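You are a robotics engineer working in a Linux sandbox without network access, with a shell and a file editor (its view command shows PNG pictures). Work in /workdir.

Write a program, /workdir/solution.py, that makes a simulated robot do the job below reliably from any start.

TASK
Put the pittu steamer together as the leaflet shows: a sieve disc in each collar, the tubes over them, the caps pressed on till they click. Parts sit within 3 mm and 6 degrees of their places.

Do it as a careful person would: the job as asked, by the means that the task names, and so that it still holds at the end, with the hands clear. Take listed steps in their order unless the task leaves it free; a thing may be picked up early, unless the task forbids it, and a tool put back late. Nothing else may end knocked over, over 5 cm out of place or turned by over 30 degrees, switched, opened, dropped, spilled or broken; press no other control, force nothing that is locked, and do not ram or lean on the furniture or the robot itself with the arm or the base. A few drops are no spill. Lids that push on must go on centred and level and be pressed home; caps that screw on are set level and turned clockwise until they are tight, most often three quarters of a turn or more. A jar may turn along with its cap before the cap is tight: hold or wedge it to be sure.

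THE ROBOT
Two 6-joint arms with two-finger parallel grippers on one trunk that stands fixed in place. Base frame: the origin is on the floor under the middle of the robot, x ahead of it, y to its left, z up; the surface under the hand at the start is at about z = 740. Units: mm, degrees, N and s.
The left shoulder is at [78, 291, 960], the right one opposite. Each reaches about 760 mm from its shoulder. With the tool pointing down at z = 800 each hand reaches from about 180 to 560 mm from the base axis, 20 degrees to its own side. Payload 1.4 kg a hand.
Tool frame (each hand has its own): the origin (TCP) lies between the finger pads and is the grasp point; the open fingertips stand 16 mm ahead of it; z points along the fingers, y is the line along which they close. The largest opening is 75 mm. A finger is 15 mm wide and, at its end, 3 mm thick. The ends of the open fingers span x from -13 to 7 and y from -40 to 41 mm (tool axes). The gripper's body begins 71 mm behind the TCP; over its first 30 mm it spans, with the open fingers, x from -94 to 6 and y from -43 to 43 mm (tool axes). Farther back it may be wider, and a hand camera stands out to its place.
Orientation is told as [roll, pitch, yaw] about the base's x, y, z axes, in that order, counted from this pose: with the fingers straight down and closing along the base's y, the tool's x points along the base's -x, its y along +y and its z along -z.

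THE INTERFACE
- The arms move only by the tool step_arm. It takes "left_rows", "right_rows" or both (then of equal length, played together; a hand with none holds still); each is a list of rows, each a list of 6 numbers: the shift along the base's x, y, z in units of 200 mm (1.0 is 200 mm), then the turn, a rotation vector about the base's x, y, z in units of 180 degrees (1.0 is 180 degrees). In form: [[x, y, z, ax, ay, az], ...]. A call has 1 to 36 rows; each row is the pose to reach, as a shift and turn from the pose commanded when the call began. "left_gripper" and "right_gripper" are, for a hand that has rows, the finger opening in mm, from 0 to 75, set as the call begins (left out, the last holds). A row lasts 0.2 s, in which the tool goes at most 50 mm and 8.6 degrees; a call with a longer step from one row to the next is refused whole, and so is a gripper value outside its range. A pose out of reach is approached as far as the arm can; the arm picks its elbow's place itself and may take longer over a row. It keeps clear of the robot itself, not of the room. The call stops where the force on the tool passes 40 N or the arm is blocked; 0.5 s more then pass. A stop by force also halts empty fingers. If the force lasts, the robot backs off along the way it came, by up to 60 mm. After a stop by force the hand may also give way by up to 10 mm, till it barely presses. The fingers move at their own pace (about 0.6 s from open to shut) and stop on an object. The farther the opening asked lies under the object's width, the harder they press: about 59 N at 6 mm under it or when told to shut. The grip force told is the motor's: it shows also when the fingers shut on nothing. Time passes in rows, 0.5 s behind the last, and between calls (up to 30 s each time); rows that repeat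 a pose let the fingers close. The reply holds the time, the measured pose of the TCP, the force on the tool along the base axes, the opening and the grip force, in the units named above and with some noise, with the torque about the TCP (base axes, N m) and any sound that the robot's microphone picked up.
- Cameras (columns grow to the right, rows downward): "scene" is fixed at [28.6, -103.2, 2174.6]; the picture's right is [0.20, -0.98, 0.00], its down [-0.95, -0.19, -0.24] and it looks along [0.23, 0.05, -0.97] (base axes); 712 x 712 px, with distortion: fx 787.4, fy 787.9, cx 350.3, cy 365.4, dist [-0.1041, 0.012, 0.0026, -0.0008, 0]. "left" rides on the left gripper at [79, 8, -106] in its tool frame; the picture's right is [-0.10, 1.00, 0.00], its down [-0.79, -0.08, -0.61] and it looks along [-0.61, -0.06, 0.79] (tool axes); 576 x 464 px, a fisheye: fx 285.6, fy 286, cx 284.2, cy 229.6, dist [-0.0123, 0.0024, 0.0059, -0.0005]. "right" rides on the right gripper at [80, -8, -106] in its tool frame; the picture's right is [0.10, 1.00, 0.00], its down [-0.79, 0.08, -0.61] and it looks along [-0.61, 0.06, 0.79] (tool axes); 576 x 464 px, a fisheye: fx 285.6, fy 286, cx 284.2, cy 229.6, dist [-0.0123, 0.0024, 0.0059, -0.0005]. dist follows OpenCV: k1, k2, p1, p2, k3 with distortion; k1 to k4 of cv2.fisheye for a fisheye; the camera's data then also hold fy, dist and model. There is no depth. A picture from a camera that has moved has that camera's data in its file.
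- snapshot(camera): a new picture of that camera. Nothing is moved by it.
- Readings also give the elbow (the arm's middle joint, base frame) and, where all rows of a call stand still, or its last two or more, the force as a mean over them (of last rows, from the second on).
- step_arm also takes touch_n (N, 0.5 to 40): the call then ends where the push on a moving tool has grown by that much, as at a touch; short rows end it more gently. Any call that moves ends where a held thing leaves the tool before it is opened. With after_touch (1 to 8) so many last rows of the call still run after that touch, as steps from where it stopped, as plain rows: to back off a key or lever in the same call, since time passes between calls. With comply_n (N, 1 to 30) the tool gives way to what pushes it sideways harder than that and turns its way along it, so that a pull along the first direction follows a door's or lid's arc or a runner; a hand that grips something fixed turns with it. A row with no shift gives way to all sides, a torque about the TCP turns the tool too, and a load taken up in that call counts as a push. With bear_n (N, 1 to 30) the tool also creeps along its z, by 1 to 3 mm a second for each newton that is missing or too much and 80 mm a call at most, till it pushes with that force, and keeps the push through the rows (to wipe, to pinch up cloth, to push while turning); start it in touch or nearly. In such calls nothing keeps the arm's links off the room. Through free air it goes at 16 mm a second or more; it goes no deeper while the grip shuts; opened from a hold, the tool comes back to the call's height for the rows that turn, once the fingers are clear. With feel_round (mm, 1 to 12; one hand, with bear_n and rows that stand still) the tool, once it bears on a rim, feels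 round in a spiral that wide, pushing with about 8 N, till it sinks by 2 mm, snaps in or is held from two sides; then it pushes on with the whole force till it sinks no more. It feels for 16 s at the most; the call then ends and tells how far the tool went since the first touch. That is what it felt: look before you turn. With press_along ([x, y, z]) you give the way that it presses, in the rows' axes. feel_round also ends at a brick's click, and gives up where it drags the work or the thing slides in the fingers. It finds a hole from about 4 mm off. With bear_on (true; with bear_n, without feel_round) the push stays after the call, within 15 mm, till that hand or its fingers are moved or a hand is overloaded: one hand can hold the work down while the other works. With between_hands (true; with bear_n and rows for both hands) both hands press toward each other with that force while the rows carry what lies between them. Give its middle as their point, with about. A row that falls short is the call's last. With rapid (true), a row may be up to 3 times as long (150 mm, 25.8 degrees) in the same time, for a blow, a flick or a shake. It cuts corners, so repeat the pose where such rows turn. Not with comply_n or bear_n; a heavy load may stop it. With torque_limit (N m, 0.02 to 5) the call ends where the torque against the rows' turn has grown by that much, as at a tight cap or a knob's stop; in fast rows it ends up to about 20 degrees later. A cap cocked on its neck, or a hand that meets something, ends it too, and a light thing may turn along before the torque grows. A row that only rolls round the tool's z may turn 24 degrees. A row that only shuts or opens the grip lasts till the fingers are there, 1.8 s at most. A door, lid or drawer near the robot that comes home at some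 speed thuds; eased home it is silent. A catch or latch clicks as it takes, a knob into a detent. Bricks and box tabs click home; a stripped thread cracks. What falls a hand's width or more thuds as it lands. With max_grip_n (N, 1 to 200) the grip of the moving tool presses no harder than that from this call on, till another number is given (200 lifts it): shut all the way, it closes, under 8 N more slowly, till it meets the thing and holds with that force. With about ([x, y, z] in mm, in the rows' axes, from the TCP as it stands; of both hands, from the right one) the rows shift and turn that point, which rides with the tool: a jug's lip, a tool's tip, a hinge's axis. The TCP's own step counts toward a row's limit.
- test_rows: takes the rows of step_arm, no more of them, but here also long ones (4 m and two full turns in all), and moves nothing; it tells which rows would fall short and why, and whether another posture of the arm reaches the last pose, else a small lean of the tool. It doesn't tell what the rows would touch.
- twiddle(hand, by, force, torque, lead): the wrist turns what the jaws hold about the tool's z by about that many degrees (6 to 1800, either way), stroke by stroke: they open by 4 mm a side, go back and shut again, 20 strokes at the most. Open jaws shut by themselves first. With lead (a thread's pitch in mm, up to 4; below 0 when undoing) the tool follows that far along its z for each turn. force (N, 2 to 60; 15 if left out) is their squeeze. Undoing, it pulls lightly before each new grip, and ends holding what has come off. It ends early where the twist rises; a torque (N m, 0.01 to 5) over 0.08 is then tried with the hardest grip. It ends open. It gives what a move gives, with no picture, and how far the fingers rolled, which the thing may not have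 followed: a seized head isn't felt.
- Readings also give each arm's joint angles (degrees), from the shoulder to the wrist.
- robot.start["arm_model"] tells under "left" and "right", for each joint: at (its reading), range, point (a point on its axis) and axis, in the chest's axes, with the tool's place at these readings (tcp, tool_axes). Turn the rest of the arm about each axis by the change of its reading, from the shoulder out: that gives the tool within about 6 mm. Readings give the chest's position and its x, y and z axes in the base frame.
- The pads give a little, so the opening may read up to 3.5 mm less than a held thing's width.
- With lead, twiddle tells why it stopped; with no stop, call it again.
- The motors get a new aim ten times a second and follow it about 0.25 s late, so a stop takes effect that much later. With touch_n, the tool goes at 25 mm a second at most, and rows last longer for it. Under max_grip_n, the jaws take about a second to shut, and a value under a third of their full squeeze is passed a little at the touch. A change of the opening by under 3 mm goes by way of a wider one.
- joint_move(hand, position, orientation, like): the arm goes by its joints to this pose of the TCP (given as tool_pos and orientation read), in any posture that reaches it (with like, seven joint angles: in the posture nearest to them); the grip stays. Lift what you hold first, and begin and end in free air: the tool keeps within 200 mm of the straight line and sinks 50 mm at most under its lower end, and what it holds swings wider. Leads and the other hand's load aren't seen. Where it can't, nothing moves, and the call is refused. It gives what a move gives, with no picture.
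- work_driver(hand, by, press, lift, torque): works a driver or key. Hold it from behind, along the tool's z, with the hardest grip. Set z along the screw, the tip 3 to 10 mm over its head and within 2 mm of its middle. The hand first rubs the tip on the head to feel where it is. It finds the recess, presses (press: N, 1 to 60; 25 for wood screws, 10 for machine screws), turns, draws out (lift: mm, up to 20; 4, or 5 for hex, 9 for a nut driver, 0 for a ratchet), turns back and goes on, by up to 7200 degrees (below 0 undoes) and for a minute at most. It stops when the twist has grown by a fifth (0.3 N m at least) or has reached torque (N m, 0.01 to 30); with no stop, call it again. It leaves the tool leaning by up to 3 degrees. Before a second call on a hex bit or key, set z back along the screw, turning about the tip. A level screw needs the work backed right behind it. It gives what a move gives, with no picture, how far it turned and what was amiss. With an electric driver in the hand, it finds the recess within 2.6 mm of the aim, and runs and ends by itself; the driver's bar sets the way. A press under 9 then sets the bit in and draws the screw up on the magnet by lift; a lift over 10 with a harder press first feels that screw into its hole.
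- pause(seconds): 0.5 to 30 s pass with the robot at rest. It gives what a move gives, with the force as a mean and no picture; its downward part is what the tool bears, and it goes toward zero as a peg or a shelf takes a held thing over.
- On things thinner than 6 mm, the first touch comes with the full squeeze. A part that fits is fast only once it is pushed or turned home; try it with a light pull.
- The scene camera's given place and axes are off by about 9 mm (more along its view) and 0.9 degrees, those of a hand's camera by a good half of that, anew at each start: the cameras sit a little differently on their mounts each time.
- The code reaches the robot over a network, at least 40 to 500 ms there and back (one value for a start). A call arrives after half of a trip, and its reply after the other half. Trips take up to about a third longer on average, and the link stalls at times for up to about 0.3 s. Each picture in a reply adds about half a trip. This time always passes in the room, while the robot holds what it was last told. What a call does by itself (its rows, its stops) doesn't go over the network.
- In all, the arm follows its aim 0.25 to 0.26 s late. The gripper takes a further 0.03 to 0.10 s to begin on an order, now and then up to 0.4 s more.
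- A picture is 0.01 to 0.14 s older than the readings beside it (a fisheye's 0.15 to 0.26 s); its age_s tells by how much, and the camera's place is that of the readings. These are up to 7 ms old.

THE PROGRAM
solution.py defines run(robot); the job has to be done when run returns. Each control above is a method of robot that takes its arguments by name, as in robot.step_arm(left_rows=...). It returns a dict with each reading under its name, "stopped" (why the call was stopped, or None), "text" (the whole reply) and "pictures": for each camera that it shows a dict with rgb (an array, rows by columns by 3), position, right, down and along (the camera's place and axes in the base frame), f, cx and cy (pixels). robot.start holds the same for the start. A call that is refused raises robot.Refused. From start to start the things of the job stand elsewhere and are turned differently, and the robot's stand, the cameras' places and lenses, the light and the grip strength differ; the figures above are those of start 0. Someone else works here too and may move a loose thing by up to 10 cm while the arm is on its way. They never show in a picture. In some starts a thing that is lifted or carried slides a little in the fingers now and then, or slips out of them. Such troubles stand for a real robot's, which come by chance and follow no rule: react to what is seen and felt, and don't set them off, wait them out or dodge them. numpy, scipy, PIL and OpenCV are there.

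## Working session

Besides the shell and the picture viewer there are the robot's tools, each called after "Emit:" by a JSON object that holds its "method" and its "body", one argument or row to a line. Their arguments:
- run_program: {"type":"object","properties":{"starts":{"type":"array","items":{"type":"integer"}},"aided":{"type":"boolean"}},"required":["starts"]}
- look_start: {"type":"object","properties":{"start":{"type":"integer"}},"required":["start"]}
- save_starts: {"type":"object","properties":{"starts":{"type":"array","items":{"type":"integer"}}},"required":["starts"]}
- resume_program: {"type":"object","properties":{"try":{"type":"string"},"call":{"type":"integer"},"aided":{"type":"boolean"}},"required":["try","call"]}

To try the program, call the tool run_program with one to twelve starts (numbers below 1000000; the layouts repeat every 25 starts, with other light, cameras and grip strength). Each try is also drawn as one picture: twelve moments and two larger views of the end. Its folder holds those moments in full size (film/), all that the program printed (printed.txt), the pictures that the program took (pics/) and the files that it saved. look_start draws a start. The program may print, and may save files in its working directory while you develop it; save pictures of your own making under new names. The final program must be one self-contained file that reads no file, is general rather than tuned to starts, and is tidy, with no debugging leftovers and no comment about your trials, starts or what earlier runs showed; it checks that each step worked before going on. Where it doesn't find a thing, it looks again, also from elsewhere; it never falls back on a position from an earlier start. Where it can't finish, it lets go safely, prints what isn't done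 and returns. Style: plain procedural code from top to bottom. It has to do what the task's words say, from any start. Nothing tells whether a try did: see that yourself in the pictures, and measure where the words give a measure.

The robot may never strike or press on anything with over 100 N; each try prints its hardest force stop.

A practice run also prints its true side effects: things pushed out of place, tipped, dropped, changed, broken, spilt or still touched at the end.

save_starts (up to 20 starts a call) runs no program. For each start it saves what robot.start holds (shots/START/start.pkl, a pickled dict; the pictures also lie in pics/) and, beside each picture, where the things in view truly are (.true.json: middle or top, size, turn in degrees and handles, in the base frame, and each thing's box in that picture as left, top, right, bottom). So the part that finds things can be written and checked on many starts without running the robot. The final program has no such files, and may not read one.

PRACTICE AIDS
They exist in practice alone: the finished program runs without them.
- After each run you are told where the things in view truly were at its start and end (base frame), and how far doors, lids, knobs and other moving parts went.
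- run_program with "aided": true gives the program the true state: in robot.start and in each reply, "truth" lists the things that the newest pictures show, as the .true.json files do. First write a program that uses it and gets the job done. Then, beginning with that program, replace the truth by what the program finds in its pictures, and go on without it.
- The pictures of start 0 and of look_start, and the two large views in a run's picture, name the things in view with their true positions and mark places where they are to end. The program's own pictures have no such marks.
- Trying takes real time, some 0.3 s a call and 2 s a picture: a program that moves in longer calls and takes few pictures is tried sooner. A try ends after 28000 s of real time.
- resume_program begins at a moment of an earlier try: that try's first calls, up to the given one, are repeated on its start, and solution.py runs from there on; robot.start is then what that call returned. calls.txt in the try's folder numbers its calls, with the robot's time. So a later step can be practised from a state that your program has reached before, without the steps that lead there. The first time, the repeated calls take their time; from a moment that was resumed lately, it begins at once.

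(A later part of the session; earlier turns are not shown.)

```bash
cd /workdir; cat src/1*
```

```text
"""Puts the pittu steamer together: the lid on the pot, a disc in each collar, the tubes, then the caps.

Lengths are in mm and angles in degrees. A pose is a 4 x 4 matrix. A step is six numbers: a shift, and a turn
about the pose's own origin. One Kalman filter holds the errors of both arms, of the cameras and of all parts.
"""
import cv2
import numpy as np
from scipy import ndimage
from scipy.optimize import least_squares
from scipy.sparse.csgraph import dijkstra
from scipy.spatial.transform import Rotation

inv = np.linalg.inv
norm = np.linalg.norm

TABLE = 740.0
UP = np.array([0.0, 0.0, 1.0])
SIDE = {"left": 1, "right": -1}
DOWN = np.diag([-1.0, 1.0, -1.0, 1.0])


# ---------------------------------------------------------------- poses

def shift(x, y, z):
    pose = np.eye(4)
    pose[:3, 3] = x, y, z
    return pose


def turn(axis, degrees):
    """A turn about x, y or z (0, 1, 2); for an array of angles, an array of turns."""
    angle = np.radians(degrees)
    pose = np.tile(np.eye(4), np.shape(angle) + (1, 1))
    i, j = (axis + 1) % 3, (axis + 2) % 3
    pose[..., i, i] = pose[..., j, j] = np.cos(angle)
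    pose[..., j, i] = np.sin(angle)
    pose[..., i, j] = -np.sin(angle)
    return pose


def carry(pose, points):
    return np.asarray(points, float) @ np.swapaxes(pose[..., :3, :3], -1, -2) + (
        pose[..., None, :3, 3] if pose.ndim > 2 else pose[:3, 3])


def nudge(pose, step):
    moved = shift(*(pose[:3, 3] + step[:3]))
    moved[:3, :3] = Rotation.from_rotvec(step[3:], degrees=True).as_matrix() @ pose[:3, :3]
    return moved


def step_between(start, end):
    swing = Rotation.from_matrix(end[:3, :3] @ start[:3, :3].T).as_rotvec(degrees=True)
    return np.r_[end[:3, 3] - start[:3, 3], swing]


def lever(origin, point):
    """Turns a step about origin into the same step about point."""
    matrix = np.eye(6)
    matrix[:3, 3:] = np.radians(np.cross(np.eye(3), point - origin).T)
    return matrix


def in_axes(pose):
    """Turns a step in the pose's axes into a step in the outer axes."""
    return np.kron(np.eye(2), pose[:3, :3])


def tilt_of(pose):
    return np.degrees(np.arccos(np.clip(pose[2, 2], -1, 1)))


def untwisted(pose):
    """The pose without its turn about its own axis, and the heading toward which that axis leans."""
    heading = np.degrees(np.arctan2(pose[1, 2], pose[0, 2]))
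    return shift(*pose[:3, 3]) @ turn(2, heading) @ turn(1, tilt_of(pose)) @ turn(2, -heading), heading


def yaw_of(pose):
    return np.degrees(np.arctan2(pose[1, 0], pose[0, 0]))


def disc_grid(radius, spacing):
    line = np.arange(-radius, radius + 0.01, spacing)
    points = np.stack(np.meshgrid(line, line), -1).reshape(-1, 2)
    return points[norm(points, axis=1) <= radius]


# ---------------------------------------------------------------- the arms' geometry

UPPER_ARM = 264.0
FOREARM = np.hypot(245.0, 60.0)
FOREARM_BEND = np.degrees(np.arctan2(60.0, 245.0))
WRIST_TO_TOOL = np.array([44.0, 0.0, 166.3])
JOINT_LOW = np.array([-100.0, -80.0, 22.0, -84.0, 10.0, -110.0])
JOINT_HIGH = np.array([100.0, 112.0, 150.0, 84.0, 170.0, 110.0])
GRIPPER_WEIGHT = 7.0
GRIPPER_MIDDLE = np.array([-35.0, 0.0, -100.0])
FLEX = np.array([0.0, 0.0, 0.0, 0.8, 0.8, 0.0])
JOINTS, BASE, STRAY, MOUNT, BACKLASH = (slice(i, i + 6) for i in range(0, 30, 6))


def links(hand, base, joints):
    """The frames of the six joints and of the tool, for one posture or an array of them."""
    side, q = SIDE[hand], np.moveaxis(joints, -1, 0)
    frames = [base @ turn(2, -side * q[0])]
    frames.append(frames[-1] @ shift(20, 0, 0) @ turn(1, q[1]))
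    frames.append(frames[-1] @ shift(0, 0, UPPER_ARM) @ turn(1, q[2] - 90))
    frames.append(frames[-1] @ shift(245, 0, 60) @ turn(1, q[3] - 90))
    frames.append(frames[-1] @ shift(0, 0, -74) @ turn(0, side * (q[4] - 90)))
    frames.append(frames[-1] @ turn(2, side * q[5]))
    return frames + [frames[-1] @ DOWN @ shift(*WRIST_TO_TOOL)]


def solve_joints(hand, base, pose):
    """The joint angles for a tool pose, or None where it is out of reach."""
    side, local = SIDE[hand], inv(base) @ pose
    wrist = carry(local, -WRIST_TO_TOOL)
    bearing = np.degrees(np.arctan2(wrist[1], wrist[0]))
    axes = turn(2, -bearing) @ local @ DOWN
    pitch = np.arctan2(axes[0, 2], axes[2, 2])
    out, up = np.hypot(wrist[0], wrist[1]) - 20 + 74 * np.sin(pitch), wrist[2] + 74 * np.cos(pitch)
    span = np.hypot(out, up)
    if not 60 < span < UPPER_ARM + FOREARM:
        return None
    shoulder = np.arctan2(out, up) - np.arccos((span**2 + UPPER_ARM**2 - FOREARM**2) / (2 * span * UPPER_ARM))
    elbow = np.arccos((span**2 - UPPER_ARM**2 - FOREARM**2) / (2 * UPPER_ARM * FOREARM))
    shoulder, elbow = np.degrees(shoulder), np.degrees(elbow) + FOREARM_BEND
    return np.array([-side * bearing, shoulder, elbow, np.degrees(pitch) + 180 - shoulder - elbow,
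                     90 - side * np.degrees(np.arcsin(axes[1, 2])),
                     side * np.degrees(np.arctan2(axes[1, 0], axes[1, 1]))])


def jacobian(hand, frames, point):
    """The step about point that one degree of each joint makes."""
    side = SIDE[hand]
    axes = np.array([sign * frame[:3, axis] for frame, axis, sign
                     in zip(frames, (2, 1, 1, 1, 0, 2), (-side, 1, 1, 1, side, side))])
    origins = np.array([frame[:3, 3] for frame in frames[:6]])
    return np.r_[np.radians(np.cross(axes, point - origins).T), axes.T]


def torques(hand, frames, point, weight):
    """The joint torques (N m) of a weight (N) that hangs at point."""
    return -weight * np.degrees(jacobian(hand, frames, point)[2]) / 1000


def nominal_base(hand):
    return shift(60, 300 * SIDE[hand], 960)


def true_base(arm):
    return nudge(nominal_base(arm["hand"]), arm["error"][BASE])


def load_torques(arm, joints):
    if arm["held"] is None:
        return np.zeros(6)
    frames = links(arm["hand"], nominal_base(arm["hand"]), joints)
    kind = arm["held"]["kind"]
    return torques(arm["hand"], frames, middle_of(kind, frames[-1] @ arm["held"]["pose"]), SHAPES[kind]["weight"])


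def joint_error(arm, joints):
    """How far the links stand from the motors' readings, backlash apart."""
    frames = links(arm["hand"], nominal_base(arm["hand"]), joints)
    own = torques(arm["hand"], frames, carry(frames[-1], GRIPPER_MIDDLE), GRIPPER_WEIGHT)
    return arm["error"][JOINTS] + FLEX * (own + load_torques(arm, joints))


def true_joints(arm):
    return arm["read"] + joint_error(arm, arm["read"]) + arm["play"] * arm["error"][BACKLASH]


def tool_pose(arm, joints=None):
    frames = links(arm["hand"], true_base(arm), true_joints(arm) if joints is None else joints)
    return nudge(frames[-1], arm["error"][STRAY])


def joints_for(arm, pose):
    """The true joint angles that put the tool at pose, or None where they are out of range."""
    joints = solve_joints(arm["hand"], true_base(arm), nudge(pose, -arm["error"][STRAY]))
    if joints is None:
        return None
    motors = joints - arm["error"][JOINTS]
    return joints if (motors > JOINT_LOW).all() and (motors < JOINT_HIGH).all() else None


def aim(point, yaw, lean):
    """The tool pose at point with level jaws, its fingers leaning from straight down toward yaw."""
    return shift(*point) @ turn(2, yaw) @ turn(1, -lean) @ DOWN


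def bearing_of(hand, point):
    return np.degrees(np.arctan2(point[1] - 300 * SIDE[hand], point[0] - 60))


FINGER_CORNERS = np.array([(7.1, 2.8, 14.5), (7.0, 7.2, -10.6), (7.1, 20.2, -42.0), (7.0, 25.0, -72.0),
                           (7.7, 0.0, 16.5), (-6.7, 0.0, 16.4), (-43.5, 0.5, -34.5), (-94.0, 0.0, -65.0),
                           (-6.7, 2.8, 16.0), (7.0, 0.0, -72.0), (-94.0, 12.0, -72.0)])
FINGER_EDGES = ((0, 1, 8), (1, 2, 16), (4, 5, 3), (5, 6, 16))


def along(start, end, count, radius):
    return np.c_[np.linspace(start, end, count), np.full(count, float(radius))]


def gripper_balls(opening, mount):
    """Balls (x, y, z, radius) in the tool's frame that cover the fingers, the gripper's body and its camera."""
    corners = FINGER_CORNERS + (0, opening / 2, 0)
    finger = np.vstack([along(corners[a], corners[b], count, 1) for a, b, count
                        in ((0, 1, 3), (1, 2, 3), (2, 3, 2), (4, 9, 6), (5, 6, 5), (6, 7, 4), (8, 10, 6))])
    body = [along((x, -30, -86), (x, 30, -86), 4, 16) for x in (-80, -56, -32, -8)]
    return np.vstack([finger, finger * (1, -1, 1, 1), *body, along((-44, 0, -115), (-44, 0, -166), 3, 36),
                      along((-15, 0, -140), mount[:3, 3], 6, 8), [(*mount[:3, 3], 16)]])


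def body_balls(arm, joints, opening):
    """The balls of the whole arm in the base frame, for an array of postures."""
    frames = links(arm["hand"], true_base(arm), joints)
    groups = ((frames[1], along((0, 0, 60), (0, 0, UPPER_ARM), 5, 45)),
              (frames[2], along((40, 0, 60), (245, 0, 60), 6, 42)),
              (frames[3], np.vstack([along((0, 0, 0), (0, 0, -74), 3, 42), along((35, 0, -68), (70, 0, -68), 2, 40)])),
              (frames[6], gripper_balls(opening, arm["mount"])))
    return (np.concatenate([carry(frame, balls[:, :3]) for frame, balls in groups], axis=1),
            np.concatenate([balls[:, 3] for _, balls in groups]))


# ---------------------------------------------------------------- the parts' shapes
# Each part stands on z = 0 of its own frame and is round about z.
# rings: (radius, z, look, points, half arc; below 0 for the far side). sides: (radius, z from, z to, look, points).
# under: rings that count only from low down. wall: the (radius, z) line that blocks the view.
# tints: (radius, z, -1 for grey or +1 for redder than the wood). solids: (radius, z from, z to).

EDGE, DARK, RIDGE = 0, 1, 2
COLLARS = [carry(turn(2, 120.0 * i), (52.0, 0, 0)) for i in range(3)]
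SIEVE_FACE, SIEVE_RINGS = 1.7, (9.9, 16.1)
SHAPES = {
    "pot": dict(rings=[(84.4, 81.6, RIDGE, 40, 180), (86.3, 82.0, EDGE, 48, 180)], sides=[(95.0, 36, 44, EDGE, 2)],
                wall=[(70, 0), (88, 20), (93, 40), (84, 74), (84, 80)], tints=[(82, 72, -1), (40, 2, -1)],
                solids=[(96, 0, 60), (88, 60, 82)], radius=96, height=82, weight=5.0),
    "lid": dict(rings=[(92.1, 9.0, EDGE, 56, 180)], sides=[], wall=[(0, 8), (90, 8)],
                tints=[(84, 9, -1), (12, 9, -1)], solids=[(92, 0, 10), (77, 10, 26)],
                radius=92, height=26, weight=3.0),
    "collar": dict(rings=[(23.0, 24.9, RIDGE, 18, 180), (5.4, 10.1, DARK, 8, 180), (15.5, 20.5, EDGE, 10, 180)],
                   sides=[(24.2, 14, 22, EDGE, 2)], wall=[(23, 10), (23, 24), (21, 20), (16.2, 20), (16.2, 10)],
                   tints=[]),
    "disc": dict(rings=[(20.8, 1.7, EDGE, 32, 180), (5.6, 21.0, EDGE, 8, 180)], sides=[(5.6, 10, 19, EDGE, 2)],
                 wall=[(19.5, 0), (19.5, 1.2), (4.6, 1.2), (4.6, 19.5), (0, 19.5)], tints=[(16, 1.7, -1)],
                 solids=[(21, 0, 2), (6, 2, 22)], radius=21, height=22, weight=0.2),
    "tube": dict(rings=[(27.4, 2.5, RIDGE, 32, 180), (25.3, 125.0, EDGE, 32, 180), (29.7, 30.2, EDGE, 8, 80),
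                        (26.6, 90.2, EDGE, 6, 60)],
                 sides=[(30.1, 34, 86, EDGE, 7), (26.4, 96, 122, EDGE, 4), (26.2, 8, 22, EDGE, 2)],
                 wall=[(25, 0), (25, 30), (29, 30), (29, 90), (25, 90), (25, 124)],
                 tints=[(30, 45, 1), (30, 75, 1)], solids=[(30, 0, 92), (27, 92, 125)],
                 radius=30, height=125, weight=1.5),
    "cap": dict(rings=[(28.8, 12.2, EDGE, 36, 180), (9.8, 27.9, DARK, 8, -70), (8.3, 15.6, DARK, 4, 70)],
                sides=[(9.6, 22, 28, DARK, 3), (28.7, 2, 10, EDGE, 2)], under=[(28.8, 0.0, EDGE, 30, 180)],
                wall=[(27.5, 0), (27.5, 11.5), (5.5, 11.5), (5.5, 21), (8.5, 21), (8.5, 27), (0, 27)],
                tints=[(20, 12.3, -1)], solids=[(29.5, 0, 13), (10, 13, 31)], radius=30, height=31, weight=0.5),
}


def pieces(kind):
    own = [(SHAPES[kind], np.zeros(3))]
    return own + [(SHAPES["collar"], centre) for centre in COLLARS] if kind == "lid" else own


def part_pose(part):
    """The pose in the base frame; a held part's own pose is kept in the tool's frame."""
    return part["pose"] if part["arm"] is None else tool_pose(part["arm"]) @ part["pose"]


def hides(kind, points, eye):
    """Which points the part hides from eye, all in the part's frame."""
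    way = eye - points
    length = norm(way, axis=1)[:, None]
    way = way / length
    hidden = np.zeros(len(points), bool)
    for shape, centre in pieces(kind):
        wall, start = np.array(shape["wall"], float), points - centre
        (r0, z0), (r1, z1) = wall[:-1].T, wall[1:].T
        rise = np.where(z1 == z0, 0.01, z1 - z0)
        at, slope = r0 + (r1 - r0) / rise * (start[:, 2:] - z0), (r1 - r0) / rise * way[:, 2:]
        a = (way[:, :2] ** 2).sum(1)[:, None] - slope**2 + 1e-12
        b = (start[:, :2] * way[:, :2]).sum(1)[:, None] - at * slope
        square = b * b - a * ((start[:, :2] ** 2).sum(1)[:, None] - at**2)
        for sign in (1, -1):
            reach = (sign * np.sqrt(np.maximum(square, 0)) - b) / a
            share = (start[:, 2:] + reach * way[:, 2:] - z0) / rise
            hidden |= ((square > 0) & (reach > 2.0) & (reach < length) & (share >= 0) & (share <= 1)).any(1)
    return hidden


def circle(angles):
    return np.c_[np.cos(angles), np.sin(angles), np.zeros(len(angles))]


def outline(kind, eye):
    """The marks of a part that show from eye: rows of point, outward normal, look and tint, in its frame."""
    rows = []
    for shape, centre in pieces(kind):
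        near = eye - centre
        bearing, span = np.arctan2(near[1], near[0]), np.hypot(near[0], near[1])
        for radius, z, look, count, arc in shape["rings"] + shape.get("under", []) * int(near[2] < 0.3 * span):
            if arc == 180 and 0 < near[2] - z < 0.3 * (span - radius):
                count, arc = count // 2, -80
            out = circle(bearing + np.pi * (arc < 0) + np.radians(arc) * ((2 * np.arange(count) + 1) / count - 1))
            points = out * radius + UP * z
            normals = np.cross(np.cross(UP, out), near - points) * (1 if near[2] > z else -1)
            rows.append(np.c_[points + centre, normals / norm(normals, axis=1)[:, None], [(look, 0)] * count])
        for radius, low, high, look, count in shape["sides"]:
            if span > 1.2 * radius:
                out = circle(bearing + np.repeat([1, -1], count) * np.arccos(radius / span))
                heights = np.tile(np.linspace(low, high, count), 2)[:, None]
                rows.append(np.c_[out * radius + UP * heights + centre, out, [(look, 0)] * (2 * count)])
        for radius, z, tint in shape["tints"]:
            out = circle(bearing + np.arange(12) * np.pi / 6)
            rows.append(np.c_[out * radius + UP * z + centre, out, [(EDGE, tint)] * 12])
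    rows = np.vstack(rows)
    return rows[~hides(kind, rows[:, :3], eye)]


def placed(marks, pose):
    return np.c_[carry(pose, marks[:, :3]), marks[:, 3:6] @ pose[:3, :3].T, marks[:, 6:]]


def skin(kind):
    """Points on the outside of a part, in its frame."""
    solids = SHAPES[kind]["solids"]
    floor = disc_grid(solids[0][0] - 5, 25)
    rings = [circle(np.linspace(0, 2 * np.pi, int(radius / 4) + 4, endpoint=False)) * radius + UP * z
             for radius, low, high in solids for z in np.linspace(low, high, int((high - low) / 30) + 2)]
    return np.vstack(rings + [np.c_[floor, np.zeros(len(floor))]])


def middle_of(kind, pose):
    return carry(pose, UP * SHAPES[kind]["height"] / 2)


def finger_outline(opening, eye):
    """The marks of the two fingers, in the tool's frame."""
    rows = []
    for side in (1, -1):
        corners = (FINGER_CORNERS + (0, opening / 2, 0)) * (1, side, 1)
        for a, b, count in FINGER_EDGES:
            points = np.linspace(corners[a], corners[b], count + 2)[1:-1]
            normals = np.cross(corners[b] - corners[a], eye - points)
            rows.append(np.c_[points, normals / norm(normals, axis=1)[:, None], [(EDGE, 0)] * count])
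    return np.vstack(rows)
```

```bash
cd /workdir; kill -- -$(cat /tmp/bash_jobs.1000/8e4dfa69c73e/pid); cat src/2*
```

```text
# ---------------------------------------------------------------- pictures

def project(lens, points):
    """Pixels of points given in the camera's frame."""
    x, y, z, k = points[..., 0], points[..., 1], points[..., 2], lens["dist"]
    if lens["model"] == "fisheye":
        out = np.hypot(x, y) + 1e-6
        angle = np.arctan2(out, z)
        bent = np.minimum(angle * angle, 2.0)
        scale = angle * (1 + bent * (k[0] + bent * (k[1] + bent * (k[2] + bent * k[3])))) / out
        u, v = x * scale, y * scale
    else:
        a, b = x / z, y / z
        bent = np.minimum(a * a + b * b, 1.5)
        scale = 1 + bent * (k[0] + bent * (k[1] + bent * k[4]))
        u = a * scale + 2 * k[2] * a * b + k[3] * (bent + 2 * a * a)
        v = b * scale + k[2] * (bent + 2 * b * b) + 2 * k[3] * a * b
    return np.stack([lens["f"] * u + lens["cx"], lens["fy"] * v + lens["cy"]], -1)


def pixels(shot, points):
    return project(shot["lens"], carry(inv(shot["pose"]), points))


def sample(image, where, method=cv2.INTER_LINEAR):
    """The image's values at an array of pixels; zero outside it."""
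    flat = where.reshape(-1, 2).astype(np.float32)
    padded = np.vstack([flat, np.zeros((-len(flat) % 256, 2), np.float32)]).reshape(-1, 256, 2)
    if not len(flat):
        return np.zeros(where.shape[:-1] + image.shape[2:])
    values = cv2.remap(image, padded, None, method).reshape((-1,) + image.shape[2:])
    return values[:len(flat)].reshape(where.shape[:-1] + image.shape[2:])


def read_camera(picture):
    pose = shift(*picture["position"])
    pose[:3, :3] = Rotation.from_matrix(np.array([picture[key] for key in ("right", "down", "along")]).T).as_matrix()
    return pose


def camera_pose(job, camera):
    if camera == "scene":
        return nudge(job["scene"]["pose"], job["scene"]["error"])
    arm = job["arms"][camera]
    return tool_pose(arm) @ nudge(arm["mount"], arm["error"][MOUNT])


def open_view(job, shot):
    """1 where the picture shows the room, 0 where the robot itself or the lens's rim is in the way."""
    lens, mask = shot["lens"], np.ones(shot["colour"].shape[:2], np.uint8)
    for hand, arm in job["arms"].items():
        if hand == shot["camera"]:
            to_camera = inv(nudge(arm["mount"], arm["error"][MOUNT]))
            mask &= cv2.circle(np.zeros_like(mask), (int(lens["cx"]), int(lens["cy"])), 300, 1, -1)
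            body = [(x, y, z) for x in (-94, 7) for y in (-43, 43) for z in (-70, -101)]
            body += [(-10, y, -150) for y in (-35, 35)]
            fingers = [(FINGER_CORNERS + (0, arm["opening"] / 2, 0)) * (1, side, 1) for side in (1, -1)]
            for corners in fingers + [body]:
                spots = project(lens, carry(to_camera, corners))
                cv2.fillConvexPoly(mask, cv2.convexHull(spots.astype(np.int32)), 0)
        else:
            centres, radii = body_balls(arm, true_joints(arm)[None], arm["opening"])
            sizes = (radii + 8) * lens["f"] / norm(centres[0] - shot["pose"][:3, 3], axis=1)
            for (u, v), size in zip(pixels(shot, centres[0]), sizes):
                cv2.circle(mask, (int(u), int(v)), int(size), 0, -1)
    return cv2.erode(mask, np.ones((7, 7), np.uint8), borderValue=0).astype(np.float32)


def prepare(job, camera, picture, fingers_too=False):
    """A picture with what the fits need: colour, edge directions, and redness beside the table's wood."""
    red, green, blue = np.moveaxis(picture["rgb"].astype(np.float32), -1, 0)
    light = (red + green + blue) / 3
    colour = cv2.GaussianBlur(np.dstack([light, 1.2 * (red - blue), 0.6 * (red - 2 * green + blue)]), (0, 0), 0.6)
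    redness = np.log(cv2.GaussianBlur(red + 4, (0, 0), 0.9) / cv2.GaussianBlur(blue + 4, (0, 0), 0.9))
    lens = {key: picture[key] for key in ("f", "fy", "cx", "cy", "model")}
    lens["dist"] = [float(k) for k in picture["dist"]]
    shot = dict(camera=camera, lens=lens, colour=colour, pose=camera_pose(job, camera))
    shot["mask"] = open_view(job, shot)
    if camera not in job["wood"]:
        spots = pixels(shot, np.c_[disc_grid(300, 12) * (0.6, 1.5) + (480, 0), np.full(len(disc_grid(300, 12)), TABLE)])
        spots = spots[sample(shot["mask"], spots) > 0.99]
        reds = sample(redness, spots)
        wooden = reds > np.percentile(reds, 80) - 0.15
        job["wood"][camera] = np.median(sample(light, spots)[wooden]), np.median(reds[wooden])
    shot["colour"] /= job["wood"][camera][0]
    across, down = cv2.Sobel(colour, -1, 1, 0) / 8, cv2.Sobel(colour, -1, 0, 1) / 8
    xx, yy, xy = (across * across).sum(2), (down * down).sum(2), (across * down).sum(2)
    tensor = cv2.GaussianBlur(np.dstack([xx - yy, 2 * xy, xx + yy]), (0, 0), 0.9)
    tint = np.clip((redness - job["wood"][camera][1]) / 0.25, -1, 1)
    shot["cues"] = np.dstack([tensor[..., :2] / (tensor[..., 2:] + 0.03**2), tint])
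    if not fingers_too:
        shot["cues"] *= shot["mask"][..., None]
    return shot


def marks_of(shot, kind, pose, blockers=()):
    """A part's marks in the base frame, without those that the picture cannot show, and the share that is left."""
    eye = shot["pose"][:3, 3]
    marks = placed(outline(kind, carry(inv(pose), eye)), pose)
    free = sample(shot["mask"], pixels(shot, marks[:, :3])) > 0.99
    for other, other_pose in blockers:
        if free.any():
            back = inv(other_pose)
            free[free] = ~hides(other, carry(back, marks[free, :3]), carry(back, eye))
    return marks[free], free.mean() if len(free) else 0.0


def match(shot, marks, points, cues):
    """How well the edges and the tints agree with the picture, for each trial place of the marks' points."""
    normals = pixels(shot, marks[:, :3] + marks[:, 3:6]) - pixels(shot, marks[:, :3])
    double = 2 * np.arctan2(normals[:, 1], normals[:, 0])
    values, edge = sample(cues, pixels(shot, points.astype(np.float32))), marks[:, 7] == 0
    edges = (values[:, edge, 0] * np.cos(double[edge]) + values[:, edge, 1] * np.sin(double[edge])).sum(1)
    tints = (values[:, ~edge, 2] * marks[~edge, 7]).sum(1) + 0.5
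    return edges / max(edge.sum(), 12) * np.clip(0.45 + 0.7 * tints / ((~edge).sum() + 1), 0.1, 1)


def match_steps(shot, marks, origin, steps, blur):
    """The match for each of many steps about origin, with the picture's cues blurred by so many pixels."""
    few, swings = marks[::1 + len(marks) // 70], Rotation.from_rotvec(steps[:, 3:], degrees=True).as_matrix()
    points = (few[:, :3] - origin) @ swings.transpose(0, 2, 1) + (origin + steps[:, :3])[:, None]
    return match(shot, few, points, cv2.GaussianBlur(shot["cues"], (0, 0), blur) if blur > 0.8 else shot["cues"])


def find_edges(shot, marks, window):
    """Pixels from each mark to its edge, pixels per mm there, and how distinct the edge is."""
    spots = pixels(shot, marks[:, :3])
    normals = pixels(shot, marks[:, :3] + marks[:, 3:6] * 0.1) - spots
    scale = norm(normals, axis=1)
    normals /= scale[:, None]
    offsets = np.arange(-window - 1.5, window + 1.51, 0.5)
    lines = spots[:, None] + normals[:, None] * offsets[:, None]
    beside = normals[:, None, ::-1] * (1, -1)
    profile = sum(sample(shot["colour"], lines + beside * k, cv2.INTER_CUBIC) for k in (-1, 0, 1)) / 3
    slope, light = profile[:, 4:-2] - profile[:, 2:-4], profile[..., 0]
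    inner, outer = light[:, 3:-3] - light[:, :-6], light[:, 3:-3] - light[:, 6:]
    ridge = np.minimum(inner, outer) / 2 + (inner + outer) / 4
    response = np.choose(marks[:, 6:7].astype(int), [norm(slope, axis=2), slope[..., 0], ridge])
    before, here, after, offsets = response[:, :-2], response[:, 1:-1], response[:, 2:], offsets[4:-4]
    peaks = np.where((here >= before) & (here >= after), np.maximum(here, 0), 0)
    best = np.arange(len(marks)), (np.sqrt(peaks) * (1 - 0.6 * (offsets / window) ** 2)).argmax(1)
    bend = np.minimum(before[best] - 2 * here[best] + after[best], -1e-6)
    found = offsets[best[1]] + 0.5 * np.clip(0.5 * (before[best] - after[best]) / bend, -0.5, 0.5)
    return found, scale * 10, peaks[best] ** 2 / (peaks[best] ** 2 + 0.06**2)


def shift_per_step(marks, origin):
    """How far each mark moves along its normal for a step about origin."""
    return np.c_[marks[:, 3:6], np.radians(np.cross(marks[:, :3] - origin, marks[:, 3:6]))]


def fit_pose(shot, marks_at, pose, spread, random):
    """Fits an outline to the picture, near pose as far as the covariance spread allows.

    Returns the step from pose, the information that the picture gives on it, and the quality of the fit.
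    """
    step, values, vectors = np.zeros(6), *np.linalg.eigh(spread)
    root = vectors * np.sqrt(np.maximum(values, 0))
    marks = marks_at(pose)
    if len(marks) < 14:
        return step, np.zeros((6, 6)), 0.0
    per_mm = shot["lens"]["f"] / norm(marks[:, :3].mean(0) - shot["pose"][:3, 3])
    doubt = per_mm * norm(shift_per_step(marks, pose[:3, 3]) @ root, axis=1).max()
    width = 1.6
    while doubt * width > 1.5 and len(marks) >= 14:
        reach = doubt * width
        steps = np.vstack([np.zeros(6), random.normal(size=(int(min(150 + 4 * reach**2, 3000)), 6)) @ root.T * width])
        step = step + steps[match_steps(shot, marks, pose[:3, 3] + step[:3], steps, min(reach / 10, 2.5)).argmax()]
        marks = marks_at(nudge(pose, step))
        width *= 0.3
    for window in (5, 4, 3, 2, 2) if doubt > 2 else (3, 2, 2):
        moved = nudge(pose, step)
        marks = marks_at(moved)
        edges = marks[marks[:, 7] == 0]
        if len(edges) < 12:
            return step, np.zeros((6, 6)), 0.0
        found, scale, distinct = find_edges(shot, edges, window)
        noise = window / 3
        weights = distinct / (1 + (found / noise) ** 2) / noise**2
        rows = shift_per_step(edges, moved[:3, 3]) * scale[:, None]
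        info = rows.T @ (rows * weights[:, None])
        step = spread @ np.linalg.solve(np.eye(6) + info @ spread, rows.T @ (weights * found) + info @ step)
    marks = marks_at(nudge(pose, step))
    return step, info, match(shot, marks, marks[None, :, :3], shot["cues"])[0]


def fit_sieve(shot, pose):
    """Fits a disc to the two rings of its holes. Returns its pose and the information on it, or None."""
    line, eye = np.arange(-26, 26.1, 0.25), shot["pose"][:3, 3]
    face = carry(pose, np.dstack([*np.meshgrid(line, line), np.full((len(line), len(line)), SIEVE_FACE)]))
    light = sample(shot["colour"][..., 0], pixels(shot, face), cv2.INTER_CUBIC)
    xx, yy, xy = (ndimage.gaussian_filter(light, 4, order) for order in ((2, 0), (0, 2), (1, 1)))
    dip = ((xx + yy) / 2 - np.hypot((xx - yy) / 2, xy)) * (sample(shot["mask"], pixels(shot, face)) > 0.99)
    dip *= dip == ndimage.maximum_filter(dip, 13)
    holes = face[dip > max(0.5 * np.sort(dip, None)[-8], 0)]
    if len(holes) < 11:
        return None

    def misfit(step):
        back = inv(nudge(pose, np.r_[step, 0]))
        start, rays = carry(back, eye), (holes - eye) @ back[:3, :3].T
        out = norm(start[:2] + rays[:, :2] * (SIEVE_FACE - start[2]) / rays[:, 2:], axis=1)
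        return np.r_[out - np.where(out < np.mean(SIEVE_RINGS), *SIEVE_RINGS), step[2:] / 40]

    centre = max(disc_grid(8, 0.7), key=lambda offset: np.exp(-misfit(np.r_[offset, 0, 0, 0]) ** 2).sum())
    fit = min((least_squares(misfit, np.r_[centre, 0, tilt], loss="arctan", f_scale=0.4) for tilt in disc_grid(6, 6)),
              key=lambda trial: trial.cost)
    count = (abs(fit.fun[:-3]) < 0.35).sum()
    log("  sieve", fit.x, count, "of", len(holes), level=2)  #dev
    if count < max(11, 0.55 * len(holes)):
        return None
    return nudge(pose, np.r_[fit.x, 0]), np.pad(fit.jac.T @ fit.jac / 0.12**2, (0, 1))


# ---------------------------------------------------------------- the filter

ARM_MEAN = np.array([[0, 0.9, 0.1, 0.4, 0, 0], [1, 0, 0, 0, -1.15, 0], [0, 0, 0, 0, 0, 0], [0, 0, 2, 0, 0, 0],
                     [0.05, 0.02, 0.01, 0.02, 0.03, 0.02]]).ravel()
ARM_SPREAD = np.array([[0.7, 0.5, 0.4, 2.3, 1.8, 2.0], [3, 2.5, 2, 0.2, 0.3, 0.1], [0.5, 0.5, 0.5, 0.1, 0.1, 0.1],
                       [4.5, 3.5, 6, 0.3, 0.3, 0.3], [0.06, 0.05, 0.05, 0.06, 0.08, 0.08]]).ravel()
GOOD_FIT, CLEAR_FIT = 0.3, 0.55


def states(owner):
    return slice(owner["slot"], owner["slot"] + owner["size"])


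def forget(job, part, spread):
    """Cuts a part's ties to the other estimates and gives it this covariance."""
    job["spread"][states(part), :] = job["spread"][:, states(part)] = 0
    job["spread"][states(part), states(part)] = spread


def arm_effect(job, arm, point):
    """The step about point by which the tool is off, for each state of the filter."""
    base = true_base(arm)
    frames = links(arm["hand"], base, true_joints(arm))
    effect = np.zeros((6, len(job["spread"])))
    moves = jacobian(arm["hand"], frames, point)
    effect[:, states(arm)] = np.c_[moves, lever(base[:3, 3], point), lever(frames[-1][:3, 3], point),
                                   np.zeros((6, 6)), moves * arm["play"]]
    return effect


def camera_effect(job, camera, point):
    swing = lever(camera_pose(job, camera)[:3, 3], point)
    if camera == "scene":
        effect = np.zeros((6, len(job["spread"])))
        effect[:, states(job["scene"])] = swing
        return effect
    arm = job["arms"][camera]
    effect = arm_effect(job, arm, point)
    effect[:, states(arm)][:, MOUNT] = swing @ in_axes(tool_pose(arm))
    return effect


def part_effect(job, part):
    if part["arm"] is None:
        effect = np.zeros((6, len(job["spread"])))
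        effect[:, states(part)] = np.eye(6)
        return effect
    effect = arm_effect(job, part["arm"], part_pose(part)[:3, 3])
    effect[:, states(part)] = in_axes(tool_pose(part["arm"]))
    return effect


def measurement_noise(shot, origin, step, info):
    """The covariance of a fit, with room for the errors that its marks share."""
    sight = origin - shot["pose"][:3, 3]
    noise = 3 * inv(info + np.eye(6) * 1e-5) + np.diag([0.2, 0.2, 0.2, 0.12, 0.12, 0.12]) ** 2
    noise[:3, :3] += np.outer(sight, sight) * 0.004**2
    noise[:3, :3] += np.eye(3) * ((0.15 * norm(sight) / shot["lens"]["f"]) ** 2 + (0.03 * norm(step[:3])) ** 2)
    return noise


def correct(job, effect, step, noise):
    """The Kalman update for a measured step, of which effect tells how it follows from the states."""
    gain = job["spread"] @ effect.T @ inv(effect @ job["spread"] @ effect.T + noise)
    change = gain @ step
    job["spread"] -= gain @ effect @ job["spread"]
    job["spread"] = (job["spread"] + job["spread"].T) / 2
    for owner in (*job["arms"].values(), job["scene"]):
        owner["error"] = owner["error"] + change[states(owner)]
    for part in job["parts"]:
        if part["pose"] is not None:
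            part["pose"] = nudge(part["pose"], change[states(part)])


def unbiased(step, info, spread):
    """Takes the pull of the prior back out of a fitted step."""
    return step + inv(info + np.eye(6) * 1e-5) @ np.linalg.solve(spread + np.eye(6) * 1e-9, step)


def fit_mount(job, shot):
    """Finds how a hand's camera sits on its mount from the fingers that it shows."""
    arm = job["arms"][shot["camera"]]
    tool = tool_pose(arm)
    marks = finger_outline(arm["opening"], carry(inv(tool), shot["pose"][:3, 3]))
    effect = arm_effect(job, arm, tool[:3, 3]) - camera_effect(job, arm["hand"], tool[:3, 3])
    spread = effect @ job["spread"] @ effect.T
    step, info, quality = fit_pose(shot, lambda at: placed(marks, at), tool, spread, job["random"])
    if quality > GOOD_FIT:
        correct(job, effect, unbiased(step, info, spread), 2 * inv(info + np.eye(6) * 1e-5) + np.eye(6) * 0.1**2)
    return quality > GOOD_FIT


def blockers_of(job, part):
    return [(other["kind"], part_pose(other)) for other in known(job) if other is not part]


def slack_of(part, amount):
    """The covariance of how far a part may have got from its estimate; a held one slides and turns between the pads."""
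    turning, little = 2.0 * (part["kind"] == "lid"), min(amount, 2.0) / amount
    if part["arm"] is not None:
        swing = lever(UP * part["arm"]["plan"]["grip"]["ahead"], part["pose"][:3, 3])
        rolling = 2.5 if part["kind"] == "pot" else 0.4
        return swing @ np.diag([1.0, 0.3 * little, 1.0, rolling * little, 1.2, 0.4 * little]) ** 2 @ swing.T * amount**2
    if astray(part):
        swing = lever(middle_of(part["kind"], part["pose"]), part["pose"][:3, 3])
        return swing @ np.diag([1.0, 1.0, 0.8 * little, 1.2 * little, 1.2 * little, 1.5]) ** 2 @ swing.T * amount**2
    if part["seat"] is None:
        return np.diag([1.0, 1.0, 0.3 * turning, 0.25 * turning, 0.25 * turning, turning]) ** 2 * amount**2
    if part["done"]:
        return np.diag([0.6, 0.6, 0.2 * little, 0.3 * little, 0.3 * little, turning / 2]) ** 2 * amount**2
    return np.diag([1.0, 1.0, 1.5 * little, 1.5 * little, 1.5 * little, turning]) ** 2 * amount**2


def shows_hole(shot, pose):
    """Whether the dark hole of a collar shows where a disc at pose would cover it."""
    hole, rim = disc_grid(3, 1.5), circle(np.arange(12) * np.pi / 6) * 23 + UP * 4
    light = [sample(shot["colour"][..., 0], pixels(shot, carry(pose, points)))
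             for points in (np.c_[hole, np.full(len(hole), -11.0)], rim)]
    log("  hole", round(np.median(light[0]) / np.median(light[1]), 2), level=2)  #dev
    return np.median(light[0]) < 0.25 * np.median(light[1])


def locate(job, shot, part, amount):
    """Fits a part near its estimate, with so much slack.

    Returns the fit, False where the part is not there, or None where the picture cannot tell.
    """
    shot["pose"] = camera_pose(job, shot["camera"])
    pose, kind, slack = part_pose(part), part["kind"], slack_of(part, amount)
    origin, eye = pose[:3, 3], shot["pose"][:3, 3]
    blockers = [(other, at) for other, at in blockers_of(job, part) if may_hide(eye, pose, kind, at, other)]
    marks, share = marks_of(shot, kind, pose, blockers)
    if share < 0.25 or len(marks) < 18 or SHAPES[kind]["radius"] * shot["lens"]["f"] / norm(origin - eye) < 7:
        return None
    effect = part_effect(job, part) - camera_effect(job, shot["camera"], origin)
    expected = effect @ job["spread"] @ effect.T + np.eye(6) * 1e-4
    own = effect[:, states(part)]
    spread = expected + own @ slack @ own.T + np.diag([0.4, 0.4, 0.4, 0.1, 0.1, 0.1]) ** 2
    step, info, quality = fit_pose(shot, lambda at: marks_of(shot, kind, at, blockers)[0], pose, spread, job["random"])
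    measured = unbiased(step, info, spread)
    face_shows = norm(origin - eye) < min(250, 5 * carry(inv(pose), eye)[2])
    sieve = kind == "disc" and face_shows and fit_sieve(shot, nudge(pose, step))
    if sieve:
        step = measured = step_between(pose, sieve[0])
        info, quality = sieve[1], 0.9
    elif kind == "disc" and part["seat"]:
        return False if share > 0.7 and shows_hole(shot, pose) else None
    part["quality"] = quality  #dev
    if quality < (GOOD_FIT if amount < 4 else CLEAR_FIT - 0.1):
        return False if share > 0.6 else None
    return dict(pose=nudge(pose, step), quality=quality, effect=effect, expected=expected, spread=spread, slack=slack,
                step=measured, noise=measurement_noise(shot, origin, step, info))


def track(job, shot, part, amounts):
    """Locates a part, with more and more slack till the fit is clear, and learns from that.

    A part that lies far from its estimate is taken to have moved. Returns what locate does.
    """
    fit = locate(job, shot, part, amounts[0])
    for amount in amounts[1:]:
        if fit is False or fit and fit["quality"] < CLEAR_FIT:
            trial = locate(job, shot, part, amount)
            fit = trial if trial and trial["quality"] > (fit and fit["quality"]) + 0.1 else fit
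    if fit:
        surprise = fit["step"] @ np.linalg.solve(fit["expected"] + fit["noise"], fit["step"])
        part["surprise"], part["quality"] = surprise, fit["quality"]  #dev
        if surprise > 25:
            job["spread"][states(part), states(part)] += fit["slack"]
            surprise = fit["step"] @ np.linalg.solve(fit["spread"] + fit["noise"], fit["step"])
        correct(job, fit["effect"], fit["step"], fit["noise"] * max(1.0, surprise / 12))
    return fit


def may_hide(eye, pose, kind, other_pose, other_kind):
    """Whether the other part is near enough to the line of sight to hide some of this one."""
    (middle, reach), (other, other_reach) = [
        (middle_of(name, at), np.hypot(SHAPES[name]["radius"], SHAPES[name]["height"] / 2))
        for at, name in ((pose, kind), (other_pose, other_kind))]
    share = np.clip((other - eye) @ (middle - eye) / norm(middle - eye) ** 2, 0, 1)
    return norm(eye + share * (middle - eye) - other) < reach + other_reach


# ---------------------------------------------------------------- finding things on the table

CELL = 4.0
TILE = 16
AREA_CORNER = np.array([190.0, -670.0])
AREA_CELLS = (11 * TILE, 20 * TILE)


def cell_places():
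    return np.moveaxis(np.indices(AREA_CELLS), 0, -1) * CELL + AREA_CORNER


def score_map(shot, kind, blockers, rest, region):
    """For each cell of the region, how well the part would match there and how much the picture counts.

    rest is the part's pose where it lies over the origin.
    """
    places, scores, counts = cell_places(), np.zeros(AREA_CELLS), np.zeros(AREA_CELLS)
    eye = shot["pose"][:3, 3]
    for i in range(0, AREA_CELLS[0], TILE):
        for j in range(0, AREA_CELLS[1], TILE):
            tile = np.s_[i:i + TILE, j:j + TILE]
            cells = np.c_[places[tile].reshape(-1, 2), np.zeros(TILE * TILE)]
            pose, offsets = shift(*cells.mean(0)) @ rest, cells - cells.mean(0)
            middle = middle_of(kind, pose)
            size = SHAPES[kind]["radius"] * shot["lens"]["f"] / norm(middle - eye)
            if size < 7 or not region[tile].any() or not sample(shot["mask"], pixels(shot, middle + offsets[::5])).any():
                continue
            marks = outline(kind, carry(inv(pose), eye))
            if kind == "lid":
                marks = marks[(norm(marks[:, :2], axis=1) > 80) | (marks[:, 7] != 0)]
            marks = placed(marks[::1 + len(marks) // 60], pose)
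            points = offsets[:, None] + marks[:, :3]
            few = points[:, ::6].reshape(-1, 3)
            free = sample(shot["mask"], pixels(shot, few)) > 0.99
            for other, at in blockers:
                if may_hide(eye, pose, "pot", at, other):
                    free &= ~hides(other, carry(inv(at), few), carry(inv(at), eye))
            share = free.reshape(len(cells), -1).mean(1)
            scores[tile] = (match(shot, marks, points, shot["cues"]) / np.maximum(share, 0.6)).reshape(TILE, TILE)
            counts[tile] = (np.clip(2 * share - 0.6, 0, 1) * min(size / 14, 1)).reshape(TILE, TILE)
    return scores, counts * region


def best_cells(scores, count, apart):
    """The count highest peaks of a map, as (place, score)."""
    places, scores, peaks = cell_places(), scores.copy(), []
    for _ in range(count):
        cell = np.unravel_index(scores.argmax(), scores.shape)
        peaks.append((places[cell], scores[cell]))
        scores[norm(places - places[cell], axis=2) < apart] = -1
    return peaks


def on_wood(shot, kind, place):
    """Whether the table shows round a part at place, unlike round a drawing or a thing beyond its edge."""
    ring = circle(np.arange(24) * np.pi / 12) * (SHAPES[kind]["radius"] + 12) + (*place, TABLE)
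    spots = pixels(shot, ring)[sample(shot["mask"], pixels(shot, ring)) > 0.99]
    return (sample(shot["cues"], spots)[:, 2] > -0.7).sum() > 0.3 * len(spots)


def best_turn(shot, kind, pose):
    """The pose, a lid's turned about its axis as it matches best, and its score."""
    options = []
    for yaw in range(-60, 60, 6) if kind == "lid" else (0,):
        turned = pose @ turn(2, float(yaw))
        marks = marks_of(shot, kind, turned)[0]
        trials = marks[:, :3] + np.c_[disc_grid(4, 2), np.zeros(13)][:, None]
        options.append((turned, match(shot, marks, trials, shot["cues"]).max() if len(marks) >= 14 else 0.0))
    return max(options, key=lambda option: option[1])


def polish(shots, kind, pose, blockers, random):
    """The pose near this one that matches all the pictures best, and its score."""
    for width in (4.0, 3.0, 2.0, 1.2, 0.7):
        steps = np.vstack([np.zeros(6), random.normal(size=(400, 6)) * (1, 1, 1, 1.5, 1.5, 1.5) * width])
        middle, total, weights = middle_of(kind, pose), np.zeros(len(steps)), 0.5
        for shot in shots:
            marks, share = marks_of(shot, kind, pose, blockers)
            per_mm = shot["lens"]["f"] / norm(middle - shot["pose"][:3, 3])
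            weight = np.clip(2 * share - 0.6, 0, 1) * min(per_mm, 1) ** 2 * 2
            if len(marks) >= 14:
                total += weight * match_steps(shot, marks, middle, steps, 0.7 * per_mm * width)
                weights += weight
        pose = shift(*middle) @ nudge(np.eye(4), steps[total.argmax()]) @ shift(*-middle) @ pose
    return pose, total.max() / weights
```

```bash
cd /workdir; cat src/3* src/4*
```

```text
# ---------------------------------------------------------------- the state of the job

def known(job, kind=None):
    return [part for part in job["parts"] if part["pose"] is not None and kind in (None, part["kind"])]


def seated(job, kind=None):
    return [part for part in known(job, kind) if part["done"]]


def loose(job, kind=None):
    return [part for part in known(job, kind) if not part["done"]]


def missing(job, kind=None):
    return [part for part in job["parts"] if part["pose"] is None and kind in (None, part["kind"])]


def astray(part):
    """Whether the part has fallen over or lies on another."""
    return part["seat"] is None and part["arm"] is None and part["pose"][2, 3] > TABLE + 12


def stack_of(part):
    """The part and all that it sits on."""
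    return [] if part is None else [part] + stack_of(part["seat"] and part["seat"][0])


def give_up(part):
    """Notes that it is not known any more where the part is."""
    if part["arm"] is not None:
        part["arm"]["held"] = None
    part.update(pose=None, arm=None, seat=None, done=False)


def read_pose(reply, hand):
    pose = shift(*reply[hand + "_tool_pos"])
    pose[:3, :3] = Rotation.from_euler("xyz", reply[hand + "_orientation"], degrees=True).as_matrix()
    return pose @ DOWN


def note(job, reply):
    """Takes over the readings of a reply."""
    job["clicked"] |= "snap" in str(reply.get("heard"))
    for hand, arm in job["arms"].items():
        read = solve_joints(hand, nominal_base(hand), read_pose(reply, hand))
        listed = np.delete(reply[hand + "_joint angles"], 2)
        read = listed if read is None or abs(read - listed).max() > 0.5 else read
        moved = np.where(abs(read - arm["read"]) > 0.06, read - arm["read"], 0)
        arm["play"] = np.clip(arm["play"] - moved / np.maximum(arm["error"][BACKLASH], 0.05), -1, 1)
        arm["read"], arm["opening"] = read, float(reply[hand + "_gripper_width"])
        arm["force"] = np.array(reply[hand + "_ft_force"], float)
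        kept = np.exp(-(norm(moved) + 0.3) / 25)
        stray = arm["slot"] + np.arange(arm["size"])[STRAY]
        weight = 0 if arm["held"] is None else SHAPES[arm["held"]["kind"]]["weight"]
        arm["error"][STRAY] *= kept
        job["spread"][stray, :] *= kept
        job["spread"][:, stray] *= kept
        job["spread"][stray, stray] += (1 - kept**2) * (ARM_SPREAD[STRAY] * (1.3 + weight / 2)) ** 2
    return reply


def begin(robot):
    """The job's state at the start: nothing found yet, nothing calibrated."""
    start = robot.start
    kinds = ["pot", "lid"] + ["disc"] * 3 + ["tube"] * 3 + ["cap"] * 3
    parts = [dict(kind=kind, slot=66 + 6 * i, size=6, pose=None, arm=None, seat=None, done=False,
                  moves=0, hunts=0, failed=[]) for i, kind in enumerate(kinds)]
    job = dict(robot=robot, parts=parts, arms={}, random=np.random.default_rng(1), wood={}, clicked=False,
               clutter=np.zeros(AREA_CELLS, bool), inside=np.full(AREA_CELLS, np.inf),
               scene=dict(slot=60, size=6, error=np.zeros(6), pose=read_camera(start["pictures"]["scene"])),
               spread=np.diag(np.r_[ARM_SPREAD, ARM_SPREAD, 8, 8, 12, 0.8, 0.8, 0.8, np.zeros(6 * len(kinds))] ** 2))
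    for i, hand in enumerate(SIDE):
        read = np.delete(start[hand + "_joint angles"], 2)
        job["arms"][hand] = dict(hand=hand, slot=30 * i, size=30, error=ARM_MEAN.copy(), read=read, held=None,
                                 play=np.zeros(6), command=read, friction=FRICTION.copy(), droop=DROOP.copy(),
                                 mount=inv(read_pose(start, hand)) @ read_camera(start["pictures"][hand]))
        wrist_pitch, base_x = 30 * i + 3, 30 * i + 6
        tie = np.eye(len(job["spread"]))
        tie[base_x, wrist_pitch] = 4.2
        job["spread"] = tie @ job["spread"] @ tie.T
    note(job, start)
    return job


# ---------------------------------------------------------------- moving the soft joints
# A joint moves only once its command leads it by its friction (in degrees). The commands allow for that and
# for the load, and each free move refines the figures.

STIFFNESS = np.array([1.4, 1.4, 1.4, 0.175, 0.175, 0.175])
FRICTION = np.array([0.48, 0.68, 0.62, 1.0, 1.0, 0.85])
FRICTION_PER_LOAD = 0.15
DROOP = np.array([0.0, -0.1, 0.0, 0.0, 0.0, 0.0])
LINK_WEIGHTS = ((1, (0, 0, 140), 12.0), (2, (130, 0, 50), 10.0), (3, (0, 0, -50), 5.0),
                (6, GRIPPER_MIDDLE, GRIPPER_WEIGHT))
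ROW_UNITS = np.array([200.0] * 3 + [180.0] * 3)


def motor_pose(hand, joints):
    return links(hand, nominal_base(hand), joints)[-1]


def friction_at(arm, joints):
    frames = links(arm["hand"], nominal_base(arm["hand"]), joints)
    borne = sum(torques(arm["hand"], frames, carry(frames[link], middle), weight) * (np.arange(6) <= link)
                for link, middle, weight in LINK_WEIGHTS)
    return arm["friction"] + FRICTION_PER_LOAD * abs(borne + load_torques(arm, joints)) / STIFFNESS


def at_ease(arm):
    """The command that leaves every joint in the middle of its friction."""
    return arm["read"] + arm["droop"] - load_torques(arm, arm["read"]) / STIFFNESS


def take_command(job, arm, joints):
    """Sets the command outright, where it is not known any more."""
    pose = motor_pose(arm["hand"], joints)
    angles = Rotation.from_matrix((pose @ DOWN)[:3, :3]).as_euler("xyz", degrees=True)
    arm["command"] = joints
    try:
        note(job, job["robot"].joint_move(hand=arm["hand"], position=pose[:3, 3].tolist(), orientation=angles.tolist(),
                                          like=np.insert(joints, 2, 0.0).tolist()))
    except job["robot"].Refused as refusal:
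        log("joint_move refused", refusal)  #dev
        return False
    return True


def send(job, arm, commands, opening=None):
    """Plays joint commands, one a row. Returns why the arm was stopped, or None."""
    hand, rows, last = arm["hand"], [], arm["command"]
    for command in commands:
        step = step_between(motor_pose(hand, last), motor_pose(hand, command))
        count = int(max(norm(step[:3]) / 45, norm(step[3:]) / 7.7)) + 1
        rows += list(np.linspace(last, command, count + 1)[1:])
        last = command
    for first in range(0, len(rows), 36):
        origin, batch = motor_pose(hand, arm["command"]), rows[first:first + 36]
        order = {hand + "_rows": [(step_between(origin, motor_pose(hand, row)) / ROW_UNITS).tolist() for row in batch]}
        if opening is not None:
            order[hand + "_gripper"] = float(opening)
        reply = note(job, job["robot"].step_arm(**order))
        arm["command"], arm["reply"] = batch[-1], reply
        if reply["stopped"]:
            log("STOPPED", reply["stopped"], reply["text"][:300])  #dev
            take_command(job, arm, at_ease(arm))
            return reply["stopped"]
    return None


def set_jaws(job, arm, opening):
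    return send(job, arm, [at_ease(arm)] * 4, opening)


def glide(job, arm, waypoints, speed=40.0, opening=None, free=True):
    """Moves smoothly through true joint angles at up to speed mm a row. Returns why it was stopped, or None."""
    corners = np.vstack([true_joints(arm), waypoints])
    legs = np.abs(np.diff(corners, axis=0))
    lengths = np.r_[0, np.cumsum(np.maximum(norm(legs[:, :3] * (8, 8, 6), axis=1), legs[:, 3:].max(1) * 6) + 1e-6)]
    share = np.linspace(0, 1, int(1.5 * lengths[-1] / speed + np.sqrt(lengths[-1]) / 5) + 3)[1:]
    reached = lengths[-1] * share**2 * (3 - 2 * share)
    push, last, commands = np.zeros(6), corners[0], []
    for joints in np.array([np.interp(reached, lengths, column) for column in corners.T]).T:
        push, last = np.clip(push + (joints - last) / 0.08, -1, 1), joints
        play = ((1 - abs(push)) * arm["play"] - push) * arm["error"][BACKLASH]
        motors = joints - joint_error(arm, joints - arm["error"][JOINTS]) - play
        lead = push * friction_at(arm, motors)
        commands.append(motors + lead + arm["droop"] - load_torques(arm, motors) / STIFFNESS)
    stopped = send(job, arm, commands + commands[-1:] * 3 + [commands[-1] - lead], opening)
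    miss = arm["read"] - motors
    log("  glide", arm["hand"][0], len(commands), "push", push.round(1), "miss", miss, level=2)  #dev
    if free and not stopped:
        if abs(miss).max() > 4:
            take_command(job, arm, at_ease(arm))
            return "held back"
        miss = np.clip(miss, -0.6, 0.6) * (abs(push) == 1)
        arm["droop"] -= 0.15 * miss
        arm["friction"] = np.clip(arm["friction"] - 0.15 * miss * push, 0.5 * FRICTION, 1.7 * FRICTION)
    return stopped


def settle(job, arm, joints, point, within, tries=5):
    """Corrects the posture till a point that rides with the tool is within so many mm of its aim, seen from above.

    The last millimetres are left to the wrist, whose steps are the finest.
    """
    wanted = tool_pose(arm, joints)
    for attempt in range(tries + 1):
        now = true_joints(arm)
        pose = tool_pose(arm)
        off, swing = carry(wanted, point) - carry(pose, point), norm(step_between(pose, wanted)[3:])
        log("  settle", attempt, off, round(swing, 2), level=2)  #dev
        if norm(off[:2]) < within and abs(off[2]) < 1.5 * within + 0.5 and swing < 1.6:
            return True
        if attempt == tries:
            break
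        goal = joints
        if norm(off[:2]) < 3.5 and abs(off[2]) < 1.5 * within + 0.3 and swing < 1.0:
            moves = jacobian(arm["hand"], links(arm["hand"], true_base(arm), now), carry(pose, point))[:2, 3:5]
            goal = now + np.r_[0, 0, 0, np.linalg.solve(moves, off[:2]), 0]
        if glide(job, arm, [np.where(abs(goal - now) > 0.08, goal, now)]):
            break
    return False
```

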